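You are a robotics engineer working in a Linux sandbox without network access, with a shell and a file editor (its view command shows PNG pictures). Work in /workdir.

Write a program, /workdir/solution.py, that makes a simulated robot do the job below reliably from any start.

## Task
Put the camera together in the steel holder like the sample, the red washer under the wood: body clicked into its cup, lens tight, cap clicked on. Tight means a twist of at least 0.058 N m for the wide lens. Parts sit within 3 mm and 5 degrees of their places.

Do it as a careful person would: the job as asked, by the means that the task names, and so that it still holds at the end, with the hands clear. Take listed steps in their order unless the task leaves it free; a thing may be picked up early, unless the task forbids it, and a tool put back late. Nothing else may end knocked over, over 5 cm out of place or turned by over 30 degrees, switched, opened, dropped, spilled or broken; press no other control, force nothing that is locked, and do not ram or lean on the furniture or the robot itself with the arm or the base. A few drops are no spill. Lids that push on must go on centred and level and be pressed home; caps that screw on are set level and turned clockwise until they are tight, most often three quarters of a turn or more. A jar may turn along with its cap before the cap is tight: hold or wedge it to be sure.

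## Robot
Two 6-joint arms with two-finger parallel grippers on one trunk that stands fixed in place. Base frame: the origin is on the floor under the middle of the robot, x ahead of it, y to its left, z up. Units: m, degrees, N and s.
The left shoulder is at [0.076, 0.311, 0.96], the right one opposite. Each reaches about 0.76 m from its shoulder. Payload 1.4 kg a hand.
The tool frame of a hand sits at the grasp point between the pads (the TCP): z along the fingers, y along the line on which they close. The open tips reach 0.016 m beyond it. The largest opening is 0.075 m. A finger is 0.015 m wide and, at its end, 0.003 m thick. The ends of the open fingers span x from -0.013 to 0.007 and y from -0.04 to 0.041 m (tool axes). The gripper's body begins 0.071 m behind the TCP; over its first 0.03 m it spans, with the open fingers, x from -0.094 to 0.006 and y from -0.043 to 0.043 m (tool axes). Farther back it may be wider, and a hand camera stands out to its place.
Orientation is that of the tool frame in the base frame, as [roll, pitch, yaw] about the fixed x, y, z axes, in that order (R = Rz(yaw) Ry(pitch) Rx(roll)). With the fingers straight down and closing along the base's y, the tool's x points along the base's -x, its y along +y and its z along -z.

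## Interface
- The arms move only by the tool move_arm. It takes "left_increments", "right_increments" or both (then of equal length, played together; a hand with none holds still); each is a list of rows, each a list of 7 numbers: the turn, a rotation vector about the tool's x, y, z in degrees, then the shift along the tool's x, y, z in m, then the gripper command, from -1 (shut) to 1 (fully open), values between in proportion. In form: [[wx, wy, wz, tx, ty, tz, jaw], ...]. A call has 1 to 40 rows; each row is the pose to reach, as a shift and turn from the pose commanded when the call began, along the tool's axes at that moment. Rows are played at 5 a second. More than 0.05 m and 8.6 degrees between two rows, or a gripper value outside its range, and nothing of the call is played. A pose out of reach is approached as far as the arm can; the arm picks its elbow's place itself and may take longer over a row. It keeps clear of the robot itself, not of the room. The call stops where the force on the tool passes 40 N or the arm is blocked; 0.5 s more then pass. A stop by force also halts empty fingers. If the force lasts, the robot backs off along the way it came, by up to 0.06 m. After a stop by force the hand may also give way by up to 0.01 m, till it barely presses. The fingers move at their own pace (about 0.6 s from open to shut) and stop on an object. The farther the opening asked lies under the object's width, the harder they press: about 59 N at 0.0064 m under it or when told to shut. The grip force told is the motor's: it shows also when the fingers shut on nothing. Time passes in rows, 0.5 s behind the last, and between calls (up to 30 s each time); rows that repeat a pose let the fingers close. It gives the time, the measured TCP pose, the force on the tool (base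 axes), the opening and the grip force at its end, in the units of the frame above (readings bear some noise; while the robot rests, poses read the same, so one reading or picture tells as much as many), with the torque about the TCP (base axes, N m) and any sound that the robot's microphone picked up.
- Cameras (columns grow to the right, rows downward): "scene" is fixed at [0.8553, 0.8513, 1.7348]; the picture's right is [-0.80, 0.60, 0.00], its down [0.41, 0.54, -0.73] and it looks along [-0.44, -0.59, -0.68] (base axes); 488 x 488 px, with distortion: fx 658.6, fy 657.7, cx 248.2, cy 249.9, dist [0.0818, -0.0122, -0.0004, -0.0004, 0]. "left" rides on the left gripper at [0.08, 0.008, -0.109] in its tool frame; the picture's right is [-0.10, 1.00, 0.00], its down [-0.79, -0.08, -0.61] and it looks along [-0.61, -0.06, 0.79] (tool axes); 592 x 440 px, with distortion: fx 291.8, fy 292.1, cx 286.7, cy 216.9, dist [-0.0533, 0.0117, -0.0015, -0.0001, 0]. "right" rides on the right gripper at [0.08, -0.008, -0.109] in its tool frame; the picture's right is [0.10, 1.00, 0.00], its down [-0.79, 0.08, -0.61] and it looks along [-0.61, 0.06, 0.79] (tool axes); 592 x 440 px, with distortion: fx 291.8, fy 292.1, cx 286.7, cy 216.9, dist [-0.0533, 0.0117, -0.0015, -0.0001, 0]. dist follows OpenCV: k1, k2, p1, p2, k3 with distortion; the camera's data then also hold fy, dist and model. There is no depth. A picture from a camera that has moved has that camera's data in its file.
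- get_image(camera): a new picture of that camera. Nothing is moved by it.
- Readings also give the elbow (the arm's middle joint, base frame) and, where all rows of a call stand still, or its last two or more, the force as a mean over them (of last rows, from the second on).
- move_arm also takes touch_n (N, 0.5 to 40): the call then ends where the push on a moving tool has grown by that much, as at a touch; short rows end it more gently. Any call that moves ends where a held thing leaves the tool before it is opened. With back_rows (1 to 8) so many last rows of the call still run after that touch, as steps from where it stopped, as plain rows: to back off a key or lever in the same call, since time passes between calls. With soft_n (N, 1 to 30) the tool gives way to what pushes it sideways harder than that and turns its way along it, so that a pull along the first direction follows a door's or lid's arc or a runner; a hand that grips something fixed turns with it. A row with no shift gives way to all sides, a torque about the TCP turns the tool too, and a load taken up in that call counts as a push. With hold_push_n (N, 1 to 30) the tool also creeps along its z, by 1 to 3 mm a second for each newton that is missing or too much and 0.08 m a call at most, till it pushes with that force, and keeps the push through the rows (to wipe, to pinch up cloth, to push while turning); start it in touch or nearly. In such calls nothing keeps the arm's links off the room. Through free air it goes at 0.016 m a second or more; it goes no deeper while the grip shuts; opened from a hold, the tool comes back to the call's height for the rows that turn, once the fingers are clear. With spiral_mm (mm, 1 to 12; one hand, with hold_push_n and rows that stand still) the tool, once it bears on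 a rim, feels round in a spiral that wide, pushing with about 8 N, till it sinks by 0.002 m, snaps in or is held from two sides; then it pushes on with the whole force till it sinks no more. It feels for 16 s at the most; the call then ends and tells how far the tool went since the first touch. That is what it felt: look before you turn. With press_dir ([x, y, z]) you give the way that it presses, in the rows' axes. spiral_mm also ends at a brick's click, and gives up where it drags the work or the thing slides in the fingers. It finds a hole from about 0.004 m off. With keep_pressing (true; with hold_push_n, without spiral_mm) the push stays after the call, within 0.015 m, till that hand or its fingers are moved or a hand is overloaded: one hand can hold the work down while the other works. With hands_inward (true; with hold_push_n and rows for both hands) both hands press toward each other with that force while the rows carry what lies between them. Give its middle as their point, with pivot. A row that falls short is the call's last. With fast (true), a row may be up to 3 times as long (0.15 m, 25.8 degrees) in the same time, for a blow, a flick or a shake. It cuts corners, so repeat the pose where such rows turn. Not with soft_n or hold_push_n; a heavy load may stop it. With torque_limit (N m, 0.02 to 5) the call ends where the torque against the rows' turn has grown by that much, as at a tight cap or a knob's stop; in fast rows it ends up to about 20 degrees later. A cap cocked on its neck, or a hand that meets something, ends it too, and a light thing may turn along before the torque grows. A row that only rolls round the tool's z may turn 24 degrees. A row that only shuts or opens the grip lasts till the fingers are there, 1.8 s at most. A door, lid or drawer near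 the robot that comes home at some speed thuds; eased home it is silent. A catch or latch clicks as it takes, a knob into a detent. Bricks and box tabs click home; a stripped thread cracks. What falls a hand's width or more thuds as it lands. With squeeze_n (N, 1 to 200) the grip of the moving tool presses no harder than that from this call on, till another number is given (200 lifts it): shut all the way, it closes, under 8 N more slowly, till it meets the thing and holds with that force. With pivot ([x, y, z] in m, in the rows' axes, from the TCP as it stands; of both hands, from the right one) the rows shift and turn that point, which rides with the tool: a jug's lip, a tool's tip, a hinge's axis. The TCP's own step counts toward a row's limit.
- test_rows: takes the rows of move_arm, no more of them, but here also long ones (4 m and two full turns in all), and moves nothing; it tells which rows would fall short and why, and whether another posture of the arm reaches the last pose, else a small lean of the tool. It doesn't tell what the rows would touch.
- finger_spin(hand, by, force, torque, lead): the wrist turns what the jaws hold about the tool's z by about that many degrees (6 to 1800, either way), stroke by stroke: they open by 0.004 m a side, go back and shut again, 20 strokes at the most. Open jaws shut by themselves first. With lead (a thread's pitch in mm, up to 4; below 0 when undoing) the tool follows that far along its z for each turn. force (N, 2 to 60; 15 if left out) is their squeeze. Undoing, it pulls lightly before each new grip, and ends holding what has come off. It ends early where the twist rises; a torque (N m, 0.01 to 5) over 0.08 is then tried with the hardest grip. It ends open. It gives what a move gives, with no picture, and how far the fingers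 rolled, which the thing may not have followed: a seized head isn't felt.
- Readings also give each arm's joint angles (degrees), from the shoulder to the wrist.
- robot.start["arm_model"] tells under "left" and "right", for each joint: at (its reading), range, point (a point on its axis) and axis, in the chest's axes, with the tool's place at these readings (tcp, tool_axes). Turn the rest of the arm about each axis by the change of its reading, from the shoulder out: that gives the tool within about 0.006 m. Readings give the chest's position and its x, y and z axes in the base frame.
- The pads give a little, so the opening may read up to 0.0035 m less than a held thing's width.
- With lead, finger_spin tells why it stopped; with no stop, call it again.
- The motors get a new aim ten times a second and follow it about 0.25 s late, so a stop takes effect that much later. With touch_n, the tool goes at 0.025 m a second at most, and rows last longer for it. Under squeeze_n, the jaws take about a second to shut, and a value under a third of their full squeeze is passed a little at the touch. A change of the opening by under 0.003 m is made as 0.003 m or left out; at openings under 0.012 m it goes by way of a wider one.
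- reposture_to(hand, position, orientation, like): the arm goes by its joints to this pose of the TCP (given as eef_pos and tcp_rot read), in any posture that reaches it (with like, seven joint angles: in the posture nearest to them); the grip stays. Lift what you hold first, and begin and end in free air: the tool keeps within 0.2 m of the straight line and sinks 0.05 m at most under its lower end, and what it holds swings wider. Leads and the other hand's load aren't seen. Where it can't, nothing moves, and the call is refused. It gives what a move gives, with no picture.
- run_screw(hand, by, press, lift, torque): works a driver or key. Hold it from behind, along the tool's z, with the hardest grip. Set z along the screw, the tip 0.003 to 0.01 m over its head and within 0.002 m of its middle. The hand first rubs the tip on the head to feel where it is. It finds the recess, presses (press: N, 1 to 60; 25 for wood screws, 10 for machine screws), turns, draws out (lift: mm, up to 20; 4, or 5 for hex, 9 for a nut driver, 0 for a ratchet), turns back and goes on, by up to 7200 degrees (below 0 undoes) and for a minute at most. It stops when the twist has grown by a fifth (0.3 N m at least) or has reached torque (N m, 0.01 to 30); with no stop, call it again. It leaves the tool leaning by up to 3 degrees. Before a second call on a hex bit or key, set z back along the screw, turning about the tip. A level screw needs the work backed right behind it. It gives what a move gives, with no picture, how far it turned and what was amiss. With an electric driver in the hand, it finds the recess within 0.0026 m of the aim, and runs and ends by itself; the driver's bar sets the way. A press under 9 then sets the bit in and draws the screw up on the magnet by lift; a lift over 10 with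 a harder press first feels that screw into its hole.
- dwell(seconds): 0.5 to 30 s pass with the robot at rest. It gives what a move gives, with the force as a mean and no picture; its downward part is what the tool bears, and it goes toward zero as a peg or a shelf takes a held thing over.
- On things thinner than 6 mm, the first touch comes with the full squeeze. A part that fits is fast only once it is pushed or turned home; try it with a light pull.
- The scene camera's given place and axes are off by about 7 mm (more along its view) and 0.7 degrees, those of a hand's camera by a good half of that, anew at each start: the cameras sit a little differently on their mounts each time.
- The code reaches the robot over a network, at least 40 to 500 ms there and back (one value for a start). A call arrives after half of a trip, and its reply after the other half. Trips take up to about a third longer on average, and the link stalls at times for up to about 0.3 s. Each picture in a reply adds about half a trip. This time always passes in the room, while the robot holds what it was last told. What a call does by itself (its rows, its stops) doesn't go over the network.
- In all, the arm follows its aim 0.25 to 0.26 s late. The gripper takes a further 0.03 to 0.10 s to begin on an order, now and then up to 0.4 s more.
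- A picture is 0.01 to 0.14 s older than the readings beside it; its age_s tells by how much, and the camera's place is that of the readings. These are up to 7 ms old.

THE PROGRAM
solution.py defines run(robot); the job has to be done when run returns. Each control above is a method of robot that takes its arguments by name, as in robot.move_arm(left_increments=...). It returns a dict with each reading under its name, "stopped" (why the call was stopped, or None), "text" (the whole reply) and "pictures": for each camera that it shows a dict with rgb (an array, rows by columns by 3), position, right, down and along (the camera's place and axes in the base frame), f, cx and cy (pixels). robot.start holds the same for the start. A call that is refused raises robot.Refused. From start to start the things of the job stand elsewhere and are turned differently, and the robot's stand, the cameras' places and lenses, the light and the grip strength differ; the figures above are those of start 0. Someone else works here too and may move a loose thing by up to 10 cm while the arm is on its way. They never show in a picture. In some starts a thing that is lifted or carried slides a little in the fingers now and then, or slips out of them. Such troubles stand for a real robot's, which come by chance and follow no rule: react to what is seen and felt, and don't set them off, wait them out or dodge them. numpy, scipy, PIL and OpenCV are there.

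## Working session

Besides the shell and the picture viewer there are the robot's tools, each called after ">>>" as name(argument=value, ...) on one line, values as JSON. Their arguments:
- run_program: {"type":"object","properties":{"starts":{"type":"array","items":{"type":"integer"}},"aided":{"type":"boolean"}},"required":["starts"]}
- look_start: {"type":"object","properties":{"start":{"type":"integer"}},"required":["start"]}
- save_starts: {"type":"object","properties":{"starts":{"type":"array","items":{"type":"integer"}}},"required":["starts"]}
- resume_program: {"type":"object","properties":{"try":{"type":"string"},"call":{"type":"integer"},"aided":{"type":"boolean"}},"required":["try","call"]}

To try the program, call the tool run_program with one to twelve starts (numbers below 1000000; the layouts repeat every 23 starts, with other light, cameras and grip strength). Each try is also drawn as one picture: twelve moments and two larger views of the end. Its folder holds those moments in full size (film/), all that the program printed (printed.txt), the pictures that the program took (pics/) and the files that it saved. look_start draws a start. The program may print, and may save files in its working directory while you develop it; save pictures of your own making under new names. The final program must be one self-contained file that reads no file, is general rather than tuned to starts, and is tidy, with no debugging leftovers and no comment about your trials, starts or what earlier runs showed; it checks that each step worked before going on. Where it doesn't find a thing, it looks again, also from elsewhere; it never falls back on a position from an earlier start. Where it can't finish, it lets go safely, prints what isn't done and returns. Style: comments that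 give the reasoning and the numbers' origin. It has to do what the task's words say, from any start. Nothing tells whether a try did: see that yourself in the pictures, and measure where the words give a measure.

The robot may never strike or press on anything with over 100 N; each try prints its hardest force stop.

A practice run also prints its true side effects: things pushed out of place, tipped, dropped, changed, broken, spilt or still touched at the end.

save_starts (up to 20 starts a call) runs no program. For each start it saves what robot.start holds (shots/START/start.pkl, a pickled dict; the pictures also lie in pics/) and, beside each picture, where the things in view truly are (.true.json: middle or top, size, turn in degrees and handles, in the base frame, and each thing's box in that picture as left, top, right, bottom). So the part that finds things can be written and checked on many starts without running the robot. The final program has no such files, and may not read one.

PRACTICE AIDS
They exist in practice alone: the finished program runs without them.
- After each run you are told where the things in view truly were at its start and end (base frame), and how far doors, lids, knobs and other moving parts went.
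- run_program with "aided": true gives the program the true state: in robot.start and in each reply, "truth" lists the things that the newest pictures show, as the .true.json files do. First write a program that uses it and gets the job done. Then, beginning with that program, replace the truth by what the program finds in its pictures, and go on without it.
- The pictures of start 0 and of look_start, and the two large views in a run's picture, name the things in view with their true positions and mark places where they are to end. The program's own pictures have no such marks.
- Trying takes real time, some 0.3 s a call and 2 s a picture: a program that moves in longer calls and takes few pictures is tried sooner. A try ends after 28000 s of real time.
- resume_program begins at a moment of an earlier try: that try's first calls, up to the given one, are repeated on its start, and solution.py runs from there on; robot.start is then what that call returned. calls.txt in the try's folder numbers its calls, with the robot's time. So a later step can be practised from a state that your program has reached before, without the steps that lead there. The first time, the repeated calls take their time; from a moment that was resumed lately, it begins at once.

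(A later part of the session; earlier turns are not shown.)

>>> run_program(starts=[13])

```text
start 13: the program ran to its end; ended at 205 s after 74 calls; force stops 0; side effects: none; picture: runs/027_start13/film.png
truly, at the start (base frame, m): grooved cup middle [0.437, -0.079, 0.776], turned 178.0 degrees; red washer middle [0.39, 0.215, 0.767], turned -90.0 degrees; door piece middle [0.347, -0.164, 0.775], turned 74.0 degrees; brass plate middle [0.485, 0.22, 0.767], turned -90.0 degrees; camera body middle [0.351, 0.031, 0.772], turned 97.0 degrees; wide lens middle [0.485, 0.302, 0.766], turned 81.0 degrees; lens cap middle [0.431, -0.017, 0.764], turned -95.0 degrees; camera sample middle [0.493, -0.18, 0.788], turned -90.0 degrees; white kit board middle [0.445, 0.01, 0.766], turned -90.0 degrees; camera holder middle [0.505, 0.01, 0.795], turned -90.0 degrees; left mouse button middle [0.587, 0.419, 0.763], turned to -0.0 degrees (shut 0.0, open 2.0); right mouse button middle [0.607, 0.432, 0.763], turned to -0.0 degrees (shut 0.0, open 2.0); computer mouse middle [0.612, 0.4, 0.762], turned 120.0 degrees; power bank middle [0.671, -0.356, 0.761], turned -20.0 degrees; left alt key middle [0.629, 0.554, 0.759], slid to -0.0 (shut 0.0, open 0.002); space key middle [0.655, 0.5, 0.759], slid to -0.0 (shut 0.0, open 0.002)
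truly, at the end (base frame, m): grooved cup middle [0.437, -0.079, 0.776], turned 178.0 degrees; red washer middle [0.39, 0.215, 0.767], turned -90.0 degrees; door piece middle [0.347, -0.164, 0.775], turned 74.0 degrees; brass plate middle [0.485, 0.22, 0.767], turned -90.0 degrees; camera body middle [0.351, 0.031, 0.772], turned 97.0 degrees; wide lens middle [0.485, 0.302, 0.766], turned 81.0 degrees; lens cap middle [0.431, -0.017, 0.764], turned -95.0 degrees; camera sample middle [0.493, -0.18, 0.788], turned -90.0 degrees; camera holder middle [0.505, 0.01, 0.795], turned -90.0 degrees; caution sign middle [0.898, -0.194, 0.81], turned -136.0 degrees; usb charger middle [0.78, 0.023, 0.782], turned -163.0 degrees; back leaf middle [0.919, -0.215, 0.81], turned to 28.0 degrees (shut 0.0, open 28.0); white kit board middle [0.445, 0.01, 0.766], turned -90.0 degrees; left mouse button middle [0.587, 0.419, 0.763], turned to -0.0 degrees (shut 0.0, open 2.0); right mouse button middle [0.607, 0.432, 0.763], turned to -0.0 degrees (shut 0.0, open 2.0); usb cable middle [0.737, 0.083, 0.755]
truly, parts that move: left mouse button turns from 0 (shut) to 2 (open) degrees: -0 at the start, -0 to -0 on the way, -0 at the end; right mouse button turns from 0 (shut) to 2 (open) degrees: -0 at the start, -0 to -0 on the way, -0 at the end; left alt key slides from 0 (shut) to 2 (open) mm: -0 at the start, -0 to -0 on the way, -0 at the end; space key slides from 0 (shut) to 2 (open) mm: -0 at the start, -0 to -0 on the way, -0 at the end; back leaf turns from 0 (shut) to 28 (open) degrees: 28 at the start, 28 to 28 on the way, 28 at the end
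```

```bash
cd /workdir; cat runs/027*/trace.txt
```

```text
zero
  J1  0.23  0.22  0.21  0.20  0.19  0.19
  J2 -0.48 -0.44 -0.44 -0.41 -0.41 -0.41
  J3  0.06 -0.03 -0.04 -0.11 -0.12 -0.12
  J4  0.15  0.19  0.17  0.20  0.18  0.18
J6 2
  J1  0.11  0.13  0.06  0.07  0.01  0.08 -0.00  0.09  0.17  0.19
  J2 -0.19 -0.20  0.06  0.22  0.20  0.22  0.07 -0.13 -0.01 -0.21
  J3 -0.24  0.24 -1.10  0.60  0.04  0.50 -0.00  0.87  0.31 -0.09
  J4  0.41  0.05  0.52 -0.15  0.05 -0.45  0.22 -0.22 -0.28  0.11
J6 .1
  J1  0.03  0.02  0.04  0.05  0.00  0.17  0.08  0.04  0.03  0.07
  J2  0.05  0.06  0.12  0.39  0.40  0.25  0.26  0.21  0.22  0.18
  J3 -0.82 -0.81 -0.93  0.31  0.18  0.53  0.43  0.48  0.42  0.50
  J4  0.51  0.51  0.60  0.13  0.18  0.06  0.07  0.04  0.07  0.01
J2 .5
  J1  0.12 -0.02 -0.05  0.06  0.14  0.06 -0.02  0.00  0.00  0.08
  J2 -0.36  0.79 -0.71  0.53 -0.45  0.49 -0.62  0.48 -0.65  0.68
  J3  0.58  0.11  0.70 -0.29  0.90 -0.51  0.62 -0.29 -0.09  0.23
  J4 -0.29 -0.08 -0.28 -0.01 -0.47  0.09 -0.17  0.03 -0.06 -0.14
J6 2 one row
  J1 -0.04  0.03 -0.03  0.18 -0.05 -0.04  0.06  0.01 -0.02 -0.05
  J2 -0.01  0.19  0.20  0.07  0.19  0.18  0.09  0.14  0.21  0.16
  J3 -0.06  0.12  0.19  0.11 -0.31 -0.07  0.19 -0.21 -0.28 -0.39
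  J4  0.16 -0.08 -0.12  0.03  0.10 -0.04 -0.05  0.03  0.12  0.24
J6 2 hold
  J1  0.01 -0.04 -0.08 -0.01 -0.05  0.00 -0.01  0.03 -0.03  0.00
  J2  0.34  0.08  0.20  0.25  0.22  0.22  0.23  0.15  0.33  0.23
  J3  1.01  0.61 -0.05 -0.39 -0.08  0.72  0.69  0.08  0.96  0.89
  J4 -0.45  0.02  0.26  0.26  0.12 -0.30 -0.47  0.10 -0.40 -0.46
J6 2 long
  J1  0.05 -0.06 -0.01 -0.13 -0.08 -0.05 -0.07 -0.10 -0.01 -0.02
  J2  0.15  0.17  0.18  0.22  0.34  0.07  0.10  0.44  0.35  0.15
  J3  0.12 -0.51 -0.20  0.02  0.79  0.17 -0.89  0.50 -0.52  1.10
  J4  0.06  0.50  0.41  0.27 -0.38  0.09  0.41 -0.06  0.40 -0.48
zero
  J1 -0.08 -0.02 -0.02 -0.02 -0.01 -0.01
  J2  0.16  0.13  0.13  0.10  0.11  0.14
  J3  0.59  0.62  0.61  0.64  0.59  0.52
  J4 -0.19 -0.24 -0.24 -0.26 -0.22 -0.20
```

```bash
cd /workdir; ls; ls src tools; wc -l src/*.py
```

```text
__pycache__
pics
runs
shots
solution.py
src
start0
tools
view
src:
a_geom.py
b_kit.py
c_arm.py
d_world.py
e_find.py
f_plan.py
g_hand.py
h_job.py
z_main.py

tools:
a_geom_old.py
an1.py
an2.py
an3.py
an4.py
an5.py
ba0.py
band.py
build.sh
core.py
ctl.py
dev.py
fing.py
fing2.py
fit1.py
fit2.py
full.py
geo.py
harness.py
kin.py
lg.py
mont.py
par.json
reach.py
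reach2.py
snap.py
surv.py
t1.py
t2.py
t3.py
t4.py
t5.py
xlib.py
   393 src/a_geom.py
    72 src/b_kit.py
   197 src/c_arm.py
   211 src/d_world.py
   235 src/e_find.py
   258 src/f_plan.py
   127 src/g_hand.py
   428 src/h_job.py
    11 src/z_main.py
  1932 total
```

```bash
cd /workdir; cat src/a_geom.py src/b_kit.py
```

```text
import copy
import itertools
from types import SimpleNamespace

import cv2
import numpy as np
from scipy.spatial.transform import Rotation

MM = 0.001
DEG = np.pi / 180
UP = np.array([0.0, 0.0, 1.0])


# ---------------------------------------------------------------- poses
# A pose is a 4 x 4 matrix. A twist is a shift and a rotation vector (base axes) about a pose's own origin.

def turn(vector):
    """Rotation matrix of a rotation vector in radians."""
    return cv2.Rodrigues(np.asarray(vector, float))[0]


def turn_of(matrix):
    return Rotation.from_matrix(matrix).as_rotvec()


def about_z(degrees):
    return turn([0, 0, degrees * DEG])


def about_y(degrees):
    return turn([0, degrees * DEG, 0])


def pose(place=(0, 0, 0), axes=np.eye(3)):
    """One pose, or an array of them."""
    out = np.zeros(np.broadcast_shapes(np.shape(place)[:-1], np.shape(axes)[:-2]) + (4, 4))
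    out[..., :3, :3], out[..., :3, 3], out[..., 3, 3] = axes, place, 1
    return out


def inverse(a):
    return pose(-a[:3, :3].T @ a[:3, 3], a[:3, :3].T)


def carry(a, points):
    return np.asarray(points, float) @ a[:3, :3].T + a[:3, 3]


def shifted(a, by):
    return pose(a[..., :3, 3] + by, a[..., :3, :3])


def twisted(a, twist):
    return pose(a[:3, 3] + twist[:3], turn(twist[3:]) @ a[:3, :3])


def twist_between(a, b):
    return np.r_[b[:3, 3] - a[:3, 3], turn_of(b[:3, :3] @ a[:3, :3].T)]


def unit(v):
    v = np.asarray(v, float)
    return v / np.maximum(np.linalg.norm(v, axis=-1, keepdims=True), 1e-12)


def cross_matrix(v):
    return np.array([[0, -v[2], v[1]], [v[2], 0, -v[0]], [-v[1], v[0], 0]])


def heading(v):
    return np.arctan2(v[1], v[0]) / DEG


def wrapped(degrees, period=360):
    return (degrees + period / 2) % period - period / 2


def angle_between(a, b):
    return np.arccos(np.clip(unit(a) @ unit(b), -1, 1)) / DEG


# ---------------------------------------------------------------- shapes

class Solid:
    """A box or a cylinder along z, perhaps with flats and a bore. Sizes are given in mm."""

    def __init__(self, paint, z0, z1, r=0, hx=0, hy=0, bore=0, at=(0, 0), frame=np.eye(4), traced=True):
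        self.paint, self.traced = paint, traced
        self.r, self.bore = r * MM, bore * MM
        self.low = np.array([-(hx or r), -(hy or r), z0]) * MM
        self.high = np.array([hx or r, hy or r, z1]) * MM
        self.frame = frame @ pose([at[0] * MM, at[1] * MM, 0])
        self.corners = np.array(list(itertools.product(*zip(self.low, self.high))))
        self.hull = self.edges(np.zeros(3), self.r / 3)[0] if r else self.corners

    def hit(self, eye, rays):
        """How far each ray (own frame) goes before it enters the solid; inf where it misses."""
        with np.errstate(divide="ignore", invalid="ignore"):
            a, b = (self.low - eye) / rays, (self.high - eye) / rays
            near, far = np.minimum(a, b).max(1), np.maximum(a, b).min(1)
            square = rays[:, 0] ** 2 + rays[:, 1] ** 2
            middle = -(rays[:, :2] @ eye[:2]) / square
            miss = eye[:2] @ eye[:2] - middle ** 2 * square
            if self.r:
                half = np.sqrt((self.r ** 2 - miss) / square)
                near, far = np.maximum(near, middle - half), np.minimum(far, middle + half)
            if self.bore:
                half = np.sqrt((self.bore ** 2 - miss) / square)
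                near = np.where(np.abs(near - middle) < half, middle + half, near)
            return np.where((near < far) & (near > 0), near, np.inf)

    def distance(self, points):
        """Distance of points (own frame) from the solid, with its bore taken as filled."""
        out = np.maximum(self.low - points, points - self.high)
        if self.r:
            out[:, 0] = np.maximum(np.hypot(points[:, 0], points[:, 1]) - self.r, out[:, 1])
            out[:, 1] = -1
        return np.linalg.norm(np.maximum(out, 0), axis=1) + np.minimum(out.max(1), 0)

    def edges(self, eye, spacing):
        """Points and tangents on the edges and on the outline as seen from eye (own frame)."""
        points, tangents = [], []

        def line(a, b):
            a, b = np.array(a), np.array(b)
            count = int(np.clip(np.linalg.norm(b - a) / spacing, 1, 110))
            points.append(a + np.outer((np.arange(count) + 0.5) / count, b - a))
            tangents.append(np.tile(unit(b - a), (count, 1)))

        def circle(radius, z):
            count = int(np.clip(2 * np.pi * radius / spacing, 8, 90))
            angle = np.arange(count) * 2 * np.pi / count
            cos, sin = np.cos(angle), np.sin(angle)
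            flat = np.abs(radius * sin) > self.high[1]
            points.append(np.c_[radius * cos, np.clip(radius * sin, self.low[1], self.high[1]), np.full(count, z)])
            tangents.append(unit(np.c_[-sin, np.where(flat, 0, cos), np.zeros(count)]))

        (x0, y0, z0), (x1, y1, z1) = self.low, self.high
        if self.r:
            circle(self.r, z0)
            circle(self.r, z1)
            away = np.hypot(eye[0], eye[1])
            if away > self.r:
                for side in (-1, 1):
                    angle = np.arctan2(eye[1], eye[0]) + side * np.arccos(self.r / away)
                    x, y = self.r * np.cos(angle), self.r * np.sin(angle)
                    if abs(y) <= y1:
                        line((x, y, z0), (x, y, z1))
        else:
            ring = [(x0, y0), (x1, y0), (x1, y1), (x0, y1)]
            for a, b in zip(ring, ring[1:] + ring[:1]):
                line((*a, z0), (*b, z0))
                line((*a, z1), (*b, z1))
                line((*a, z0), (*a, z1))
        if self.bore:
            circle(self.bore, z0)
            circle(self.bore, z1)
        return np.vstack(points), np.vstack(tangents)


# Typical colours (red, green, blue) of the materials. Only the sense of their differences is used.
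PAINTS = {"dark": (50, 50, 53), "black": (10, 10, 10), "steel": (140, 140, 145), "white": (170, 170, 175),
          "table": (170, 125, 90), "wood": (115, 68, 45), "pale": (150, 115, 70), "blue": (45, 75, 155),
          "red": (150, 28, 28), "brass": (185, 135, 40)}
PAINT_INDEX = {name: i for i, name in enumerate(PAINTS)}
# Rows: brightness, red against blue, green against both.
OPPONENT = np.array([[1 / 3, 1 / 3, 1 / 3], [1, 0, -1], [-0.5, 1, -0.5]])


def edge_filters():
    """For each pair of paints the mix of channels that rises from the first to the second, and whether its
    sign can be trusted: between like materials only the light decides which side is brighter."""
    colours = np.array(list(PAINTS.values()), float) @ OPPONENT.T
    count = len(colours)
    mix, signed = np.zeros((count, count, 3)), np.zeros((count, count), bool)
    for i in range(count):
        for j in range(count):
            step = colours[j] - colours[i]
            dim = min(colours[i, 0], colours[j, 0]) < 80
            step[0] *= (1.0 if abs(step[0]) > 35 else 0.0) if dim else 0.0
            signed[i, j] = np.linalg.norm(step) > 30
            mix[i, j] = unit(step * [1.5, 1, 1]) if signed[i, j] else (1, 0, 0)
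    return mix, signed


EDGE_MIX, EDGE_SIGNED = edge_filters()


class Picture:
    """A picture with its lens. The camera's frame is x right, y down, z along the view."""

    def __init__(self, data):
        self.rgb = np.asarray(data["rgb"])
        self.height, self.width = self.rgb.shape[:2]
        self.focal = np.array([data["f"], data.get("fy", data["f"])], float)
        self.centre = np.array([data["cx"], data["cy"]], float)
        self.dist = np.array(data.get("dist", np.zeros(5)), float)
        axes = np.array([data["right"], data["down"], data["along"]], float).T
        self.read = pose(data["position"], Rotation.from_matrix(axes).as_matrix())
        self.channels = cv2.GaussianBlur((self.rgb @ OPPONENT.T).astype(np.float32), (0, 0), 0.7)
        self.hidden, self.shares = np.zeros((self.height, self.width), np.uint8), None

    def project(self, local):
        """Pixels of points in the camera's frame."""
        k1, k2, p1, p2, k3 = self.dist
        x, y = np.clip(local[:, :2] / np.maximum(local[:, 2:], 1e-3), -3, 3).T
        r2 = x * x + y * y
        gain = 1 + r2 * (k1 + r2 * (k2 + r2 * k3))
        return np.c_[x * gain + 2 * p1 * x * y + p2 * (r2 + 2 * x * x),
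                     y * gain + 2 * p2 * x * y + p1 * (r2 + 2 * y * y)] * self.focal + self.centre

    def rays(self, pixels):
        lens = np.array([[self.focal[0], 0, self.centre[0]], [0, self.focal[1], self.centre[1]], [0, 0, 1]])
        flat = cv2.undistortPoints(np.asarray(pixels, float).reshape(-1, 1, 2), lens, self.dist)[:, 0]
        return unit(np.c_[flat, np.ones(len(flat))])

    def shows(self, local, margin=3):
        """Which points (camera frame) fall into the picture and beside the gripper."""
        pixels = self.project(local)
        inside = ((local[:, 2] > 0.02) & (np.abs(local[:, :2]).max(1) < 1.5 * local[:, 2]) & (pixels >= margin).all(1)
                  & (pixels < [self.width - 1 - margin, self.height - 1 - margin]).all(1))
        u, v = np.round(pixels[inside]).astype(int).T
        inside[inside] = self.hidden[v, u] == 0
        return inside

    def sample(self, pixels, image=None):
        pixels = np.asarray(pixels, np.float32)
        return cv2.remap(self.channels if image is None else image, pixels[..., 0], pixels[..., 1],
                         cv2.INTER_LINEAR, borderMode=cv2.BORDER_REPLICATE)


def cast(scene, eye, rays):
    """Distance and index of the first solid on each ray. scene lists (name, solid, the solid's pose)."""
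    depth, index = np.full(len(rays), np.inf), np.full(len(rays), -1)
    for i, (_, solid, frame) in enumerate(scene):
        towards = carry(frame, (solid.low + solid.high) / 2) - eye
        reach = np.linalg.norm(solid.high - solid.low) / 2
        near = np.flatnonzero(towards @ towards - (rays @ towards) ** 2 < reach ** 2)
        if len(near):
            far = solid.hit((eye - frame[:3, 3]) @ frame[:3, :3], rays[near] @ frame[:3, :3])
            first = far < depth[near]
            depth[near[first]], index[near[first]] = far[first], i
    return depth, index


class Outline:
    """The visible edge points of some things in one picture, with the colour step expected at each."""

    def __init__(self, picture, camera, scene, names, spacing=3.5):
        eye, back = camera[:3, 3], inverse(camera)
        points, tangents, source = [np.zeros((0, 3))], [np.zeros((0, 3))], [np.zeros(0, int)]
        for i, (name, solid, frame) in enumerate(scene):
            if name in names and solid.traced:
                away = np.linalg.norm(frame[:3, 3] - eye)
                p, t = solid.edges(carry(inverse(frame), eye), spacing * away / picture.focal[0])
                points.append(carry(frame, p))
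                tangents.append(t @ frame[:3, :3].T)
                source.append(np.full(len(p), i))
        points, tangents, source = np.vstack(points), np.vstack(tangents), np.concatenate(source)
        keep = picture.shows(carry(back, points))
        points, tangents, source = points[keep], tangents[keep], source[keep]
        away = np.linalg.norm(points - eye, axis=1)
        rays = unit(points - eye)
        across = np.cross(rays, tangents)
        # Rays 1.5 px to either side tell the two materials, and whether something in front comes too near.
        aside = unit(across) * 1.5 / picture.focal[0]
        depth, index = cast(scene, eye, unit(np.vstack([rays, rays - aside, rays + aside])))
        depth, index = depth.reshape(3, -1), index.reshape(3, -1)
        keep = ((depth[0] > away - 0.7 * MM) & (np.linalg.norm(across, axis=1) > 0.25)
                & ((depth[1:] > away - 8 * MM) | (index[1:] == source)).all(0) & (index[1:] == source).any(0))
        paints = np.array([PAINT_INDEX[solid.paint] for _, solid, _ in scene] + [PAINT_INDEX["table"]])
        first, second = paints[index[1:, keep]]
        self.points, self.source = points[keep], source[keep]
        self.owner = np.array([scene[i][0] for i in self.source], str)
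        self.mix, self.signed = EDGE_MIX[first, second], EDGE_SIGNED[first, second]
        self.pixels = picture.project(carry(back, self.points))
        along = unit(picture.project(carry(back, self.points + 1e-4 * tangents[keep])) - self.pixels)
        normals = np.c_[-along[:, 1], along[:, 0]]
        beside = picture.project(carry(back, self.points + 0.1 * aside[keep])) - self.pixels
        self.normals = normals * np.sign((normals * beside).sum(1))[:, None]

    def thinned(self, count):
        out = copy.copy(self)
        out.kept = np.unique(np.linspace(0, len(self.pixels) - 1, count).astype(int))
        out.pixels, out.normals, out.mix, out.signed = (a[out.kept] for a in (self.pixels, self.normals, self.mix, self.signed))
        return out

    def steps(self, picture, pixels, half=1.0):
        """Strength (grey levels a pixel) of the expected step at pixels[point, trial]."""
        offset = half * self.normals[:, None]
        rise = ((picture.sample(pixels + offset) - picture.sample(pixels - offset)) * self.mix[:, None]).sum(2)
        return np.where(self.signed[:, None], rise, np.abs(rise)) / (2 * half)

    def search(self, picture, reach):
        """Each point's three strongest steps within reach px along its normal: offsets and weights."""
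        offsets = np.arange(-reach - 1, reach + 1.01, 0.5)
        strength = self.steps(picture, self.pixels[:, None] + offsets[:, None] * self.normals[:, None])
        before, here, after = strength[:, :-2], strength[:, 1:-1], strength[:, 2:]
        peak = np.where((here > before) & (here >= after), here, 0)
        best = np.argsort(-peak, axis=1)[:, :3]
        before, here, after, peak = (np.take_along_axis(a, best, 1) for a in (before, here, after, peak))
        fine = np.clip((after - before) / (2 * np.maximum(2 * here - before - after, 1e-6)), -0.5, 0.5)
        # Grain makes steps of about one grey level a pixel; from six on a step is surely an edge.
        weight = np.clip((peak - 1.2) / 5, 0, 1) * (peak / np.maximum(peak.max(1, keepdims=True), 1e-6)).clip(0) ** 0.5
        return offsets[best + 1] + 0.5 * fine, weight


# ---------------------------------------------------------------- the hand as its camera sees it
# A finger's outline in tool axes (mm; y counts outward from the pad), triangulated from pictures at several
# openings: the pad's slanting far edge up to the tip, and the back of the straight near edge.
FINGER_FAR = np.array([(-42.2, 2.0, -26.4), (-31.9, 1.1, -14.9), (-24.1, 0.45, -6.6), (-16.6, 0.1, 2.2),
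                       (-10.65, 0.05, 9.15), (-6.9, 0.05, 13.0), (-5.1, 0, 14.9), (-1.0, 0, 15.6), (3.5, 0, 15.6)])
FINGER_NEAR = np.array([(6.25, 3.2, 10.95), (6.2, 4.95, 2.45), (6.25, 6.8, -7.85), (6.5, 8.0, -13.45),
                        (6.5, 10.1, -18.65), (6.4, 14.5, -29.65), (6.45, 19.4, -41.15), (6.3, 22.2, -47.75)])
FINGER_ROOT = np.array([(6.5, 26, -53), (6.5, 26, -64), (6.5, 0, -64), (-61, 3, -48), (-61, 26, -53), (6.2, 0, 15.7)])


def both_fingers(points, width):
    return [points * MM * [1, side, 1] + [0, side * width / 2, 0] for side in (-1, 1)]


def gripper_mask(picture, tool, width, own):
    """The pixels that a gripper covers, with a rim of 3 px. tool is its pose in the camera's frame."""
    half = max(0.046, width / 2 + 0.027)
    body = np.array(list(itertools.product((-0.094, 0.009), np.linspace(-half, half, 5), (-0.053, -0.12 if own else -0.2))))
    stalk = np.array(list(itertools.product((0, 0.1), (-0.025, 0.025), (-0.09, -0.135))))
    mask = np.zeros_like(picture.hidden)
    for points in both_fingers(np.vstack([FINGER_FAR, FINGER_NEAR, FINGER_ROOT]), width) + [body] + [stalk] * (not own):
        local = carry(tool, points)
        if own or local[:, 2].min() > 0.02:
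            cv2.fillConvexPoly(mask, cv2.convexHull(np.round(picture.project(local)).astype(np.int32)), 1)
    return cv2.dilate(mask, np.ones((7, 7), np.uint8))


class FingerOutline(Outline):
    """The outlines of a hand's two fingers, which are darker than nearly all that lies behind them."""

    def __init__(self, picture, camera, side, tool, width):
        points, ahead, inner = [], [], []
        for line in (FINGER_FAR, FINGER_NEAR):
            run = np.r_[0, np.cumsum(np.linalg.norm(np.diff(line, axis=0), axis=1))]
            steps = np.arange(0, run[-1] - 0.2, 1.0)
            here, later = (np.stack([np.interp(steps + d, run, c) for c in line.T], 1) for d in (0, 0.1))
            points += both_fingers(here, width)
            ahead += both_fingers(later, width)
            inner += both_fingers(np.tile([0, 5, -20.0], (len(here), 1)), width)
        self.points = carry(tool, np.vstack(points))
        self.owner = np.full(len(self.points), side)
        self.pixels, later, inner = (picture.project(carry(inverse(camera) @ tool, np.vstack(p)))
                                     for p in (points, ahead, inner))
        along = unit(later - self.pixels)
        normals = np.c_[-along[:, 1], along[:, 0]]
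        self.normals = normals * np.sign((normals * (self.pixels - inner)).sum(1))[:, None]
        self.mix, self.signed = np.tile(unit([3, 1, 0]), (len(along), 1)), np.ones(len(along), bool)


def pixel_rates(picture, camera, points):
    """How fast each point's pixel moves as the point moves: [point, pixel axis, base axis] in px/m."""
    local = carry(inverse(camera), points)
    here = picture.project(local)
    return np.stack([picture.project(local + step * 1e-5) - here for step in camera[:3, :3]], 2) / 1e-5


def likely_twists(picture, outline, rates, spread, count):
    """Draws twists from their prior (covariance spread) and keeps the few distinct ones that lay most of the
    outline on steps of the expected colour. rates turns a twist into pixel shifts. Also gives the px searched by."""
    size = np.sqrt(np.einsum("nim,mk,nik->n", rates, spread, rates).mean())
    if size < 2:
        return np.zeros((1, len(spread))), 2.0
    stride = np.clip(size / 4, 2, 6)
    some = outline.thinned(250)
    rates = rates[some.kept]
    root, random = np.linalg.cholesky(spread), np.random.default_rng(0)
    draws = 1.2 * random.standard_normal((1500, len(spread)))
    for scatter in (1.0 * stride / size, 0.6 * stride / size, 0):
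        shifts = np.einsum("nim,km->nki", rates, draws @ root.T, optimize=True)
        strength = some.steps(picture, some.pixels[:, None] + shifts, stride) * stride
        score = np.clip((strength - 2) / 10, 0, 1).mean(0) - 0.002 * (draws ** 2).sum(1)
        best = []
        while len(best) < (8 if scatter else count) and score.max() > -np.inf:
            best.append(np.argmax(score))
            score[np.sqrt(((shifts - shifts[:, best[-1:]]) ** 2).sum(2).mean(0)) < 1.5 * stride] = -np.inf
        draws = draws[best]
        if scatter:
            draws = np.vstack([draws, np.repeat(draws, 80, 0) + scatter * random.standard_normal((80 * len(draws), len(spread)))])
    return draws @ root.T, stride


def matched(offsets, weights, moved, sigma):
    """Soft choice among each point's steps, given how far the fit has moved the point: target and trust."""
    near = weights * np.exp(-0.5 * ((offsets - moved[:, None]) / sigma) ** 2)
    total = near.sum(1)
    return (near * offsets).sum(1) / np.maximum(total, 1e-9), total / (total + 0.15) * np.minimum(weights.max(1), 1)


# ---------------------------------------------------------------- the kit
# Sizes (mm) were measured by fitting these shapes to close pictures. A part's origin is the middle of its
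# lower face as it sits in the finished camera; the board's and the holder's lie in the board's top face.

TABLE_HEIGHT = 0.750
BOARD_HEIGHT = 0.758

SHAPES = {
    "cup": [Solid("dark", 0.1, 35.4, r=15.4), Solid("black", 35.3, 35.5, r=10.9), Solid("black", 0, 0.2, r=6.5)],
    "body": [Solid("dark", 0, 23, r=9.9), Solid("dark", 23, 27.9, r=17.25, hy=15.4),
             Solid("dark", 27.9, 62.4, r=11), Solid("black", 62.4, 78, r=8.2)],
    "washer": [Solid("red", 0, 4, r=19, bore=11.7)],
    "wood": [Solid("wood", 0, 35, hx=25, hy=55, bore=12.2)],
    "plate": [Solid("brass", 0, 4, r=23, bore=9)],
    "lens": [Solid("dark", 0, 12.2, r=14.8), Solid("steel", 12.2, 14, r=14.6, traced=False),
             Solid("dark", 14, 14.2, r=13)],
    "cap": [Solid("blue", 0, 11.6, r=17.3)],
}
# The parts in the order of assembly, each with the height of its origin in the holder (from the sample).
SEATS = {"cup": 12, "body": 25, "washer": 53, "wood": 57, "plate": 92, "lens": 96, "cap": 106}
# What each part is centred by.
BEARERS = {"cup": "holder", "body": "cup", "washer": "body", "wood": "body", "plate": "body", "lens": "body", "cap": "lens"}
# The two rings are kept on short posts on the board, 7 mm up.
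POSTS = {"washer": (-55, 205), "plate": (40, 210)}
POST_HEIGHT = 7

CUP_RINGS = np.array([7, 15, 23])
# Points along each part's edges.
HULLS = {name: np.vstack([solid.edges(np.zeros(3), 10 * MM)[0] for solid in SHAPES[name]]) for name in SEATS}


def seat(name):
    """A part's pose in the holder. The flats of the body's flange face the two uprights."""
    return pose([0, 0, SEATS.get(name, 0) * MM], about_z(90 if name == "body" else 0))


def resting_poses(name):
    """The ways a part can lie still on a level face at the origin, each with a cost for being unsteady."""
    def all_round(height, tilt, along, cost):
        return [(pose([0, 0, height * MM], about_z(towards) @ spins(0, tilt)) @ pose([0, 0, -along * MM]), cost)
                for towards in range(0, 360, 15)]

    if name == "body":
        # It lies on a flat of its flange and on the end of its thread, 7 degrees from level.
        return all_round(15.4, 97.4, 27.9, 0)
    if name == "wood":
        return all_round(0, 0, 0, 0) + all_round(55, 90, 17.5, 0.5) + all_round(55, -90, 17.5, 0.5)
    return [(np.eye(4), 0)] + (all_round(15.4, 90, 18, 2) if name == "cup" else [])


def sample_shape():
    """The finished camera, lying on its own base with its wood (middle 74.5 mm up the stack) on edge."""
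    lying = pose(np.array([12.2, -6.5, 34.7]) * MM, turn([90 * DEG, 0, 0]) @ about_z(90)) @ pose([0, 0, -74.5 * MM])
    solids = [Solid("pale", 0, 9.4, hx=70, hy=70)]
    for name in SEATS:
        for solid in map(copy.copy, SHAPES[name]):
            solid.frame, solid.traced = lying @ seat(name) @ solid.frame, name == "wood"
            solids.append(solid)
    return solids


SHAPES["sample"] = sample_shape()
SHAPES["holder"] = ([Solid("steel", 0, 12, hx=42, hy=60), Solid("steel", 12, 24.3, hx=25, hy=25, bore=16)]
                    + [Solid("steel", 24.3, 52.7, hx=3.9, hy=9.9, at=(x, 0)) for x in (-20.15, 20.15)]
                    + [Solid("steel", 12, 72, r=3.55, at=(30, y)) for y in (-45, 45)])
SHAPES["board"] = [Solid("white", -8, 0, hx=125, hy=300), Solid("steel", 0, 24, r=16, bore=11.2, at=(40, 115)),
                   Solid("steel", 0, 10.9, r=11, at=POSTS["washer"], traced=False),
                   Solid("steel", 0, 10.9, r=8.3, at=POSTS["plate"], traced=False)]
# Where the holder and the sample belong on the board; the pictures correct it.
FIXTURES = {"holder": (60, 0), "sample": (48, -190)}
```

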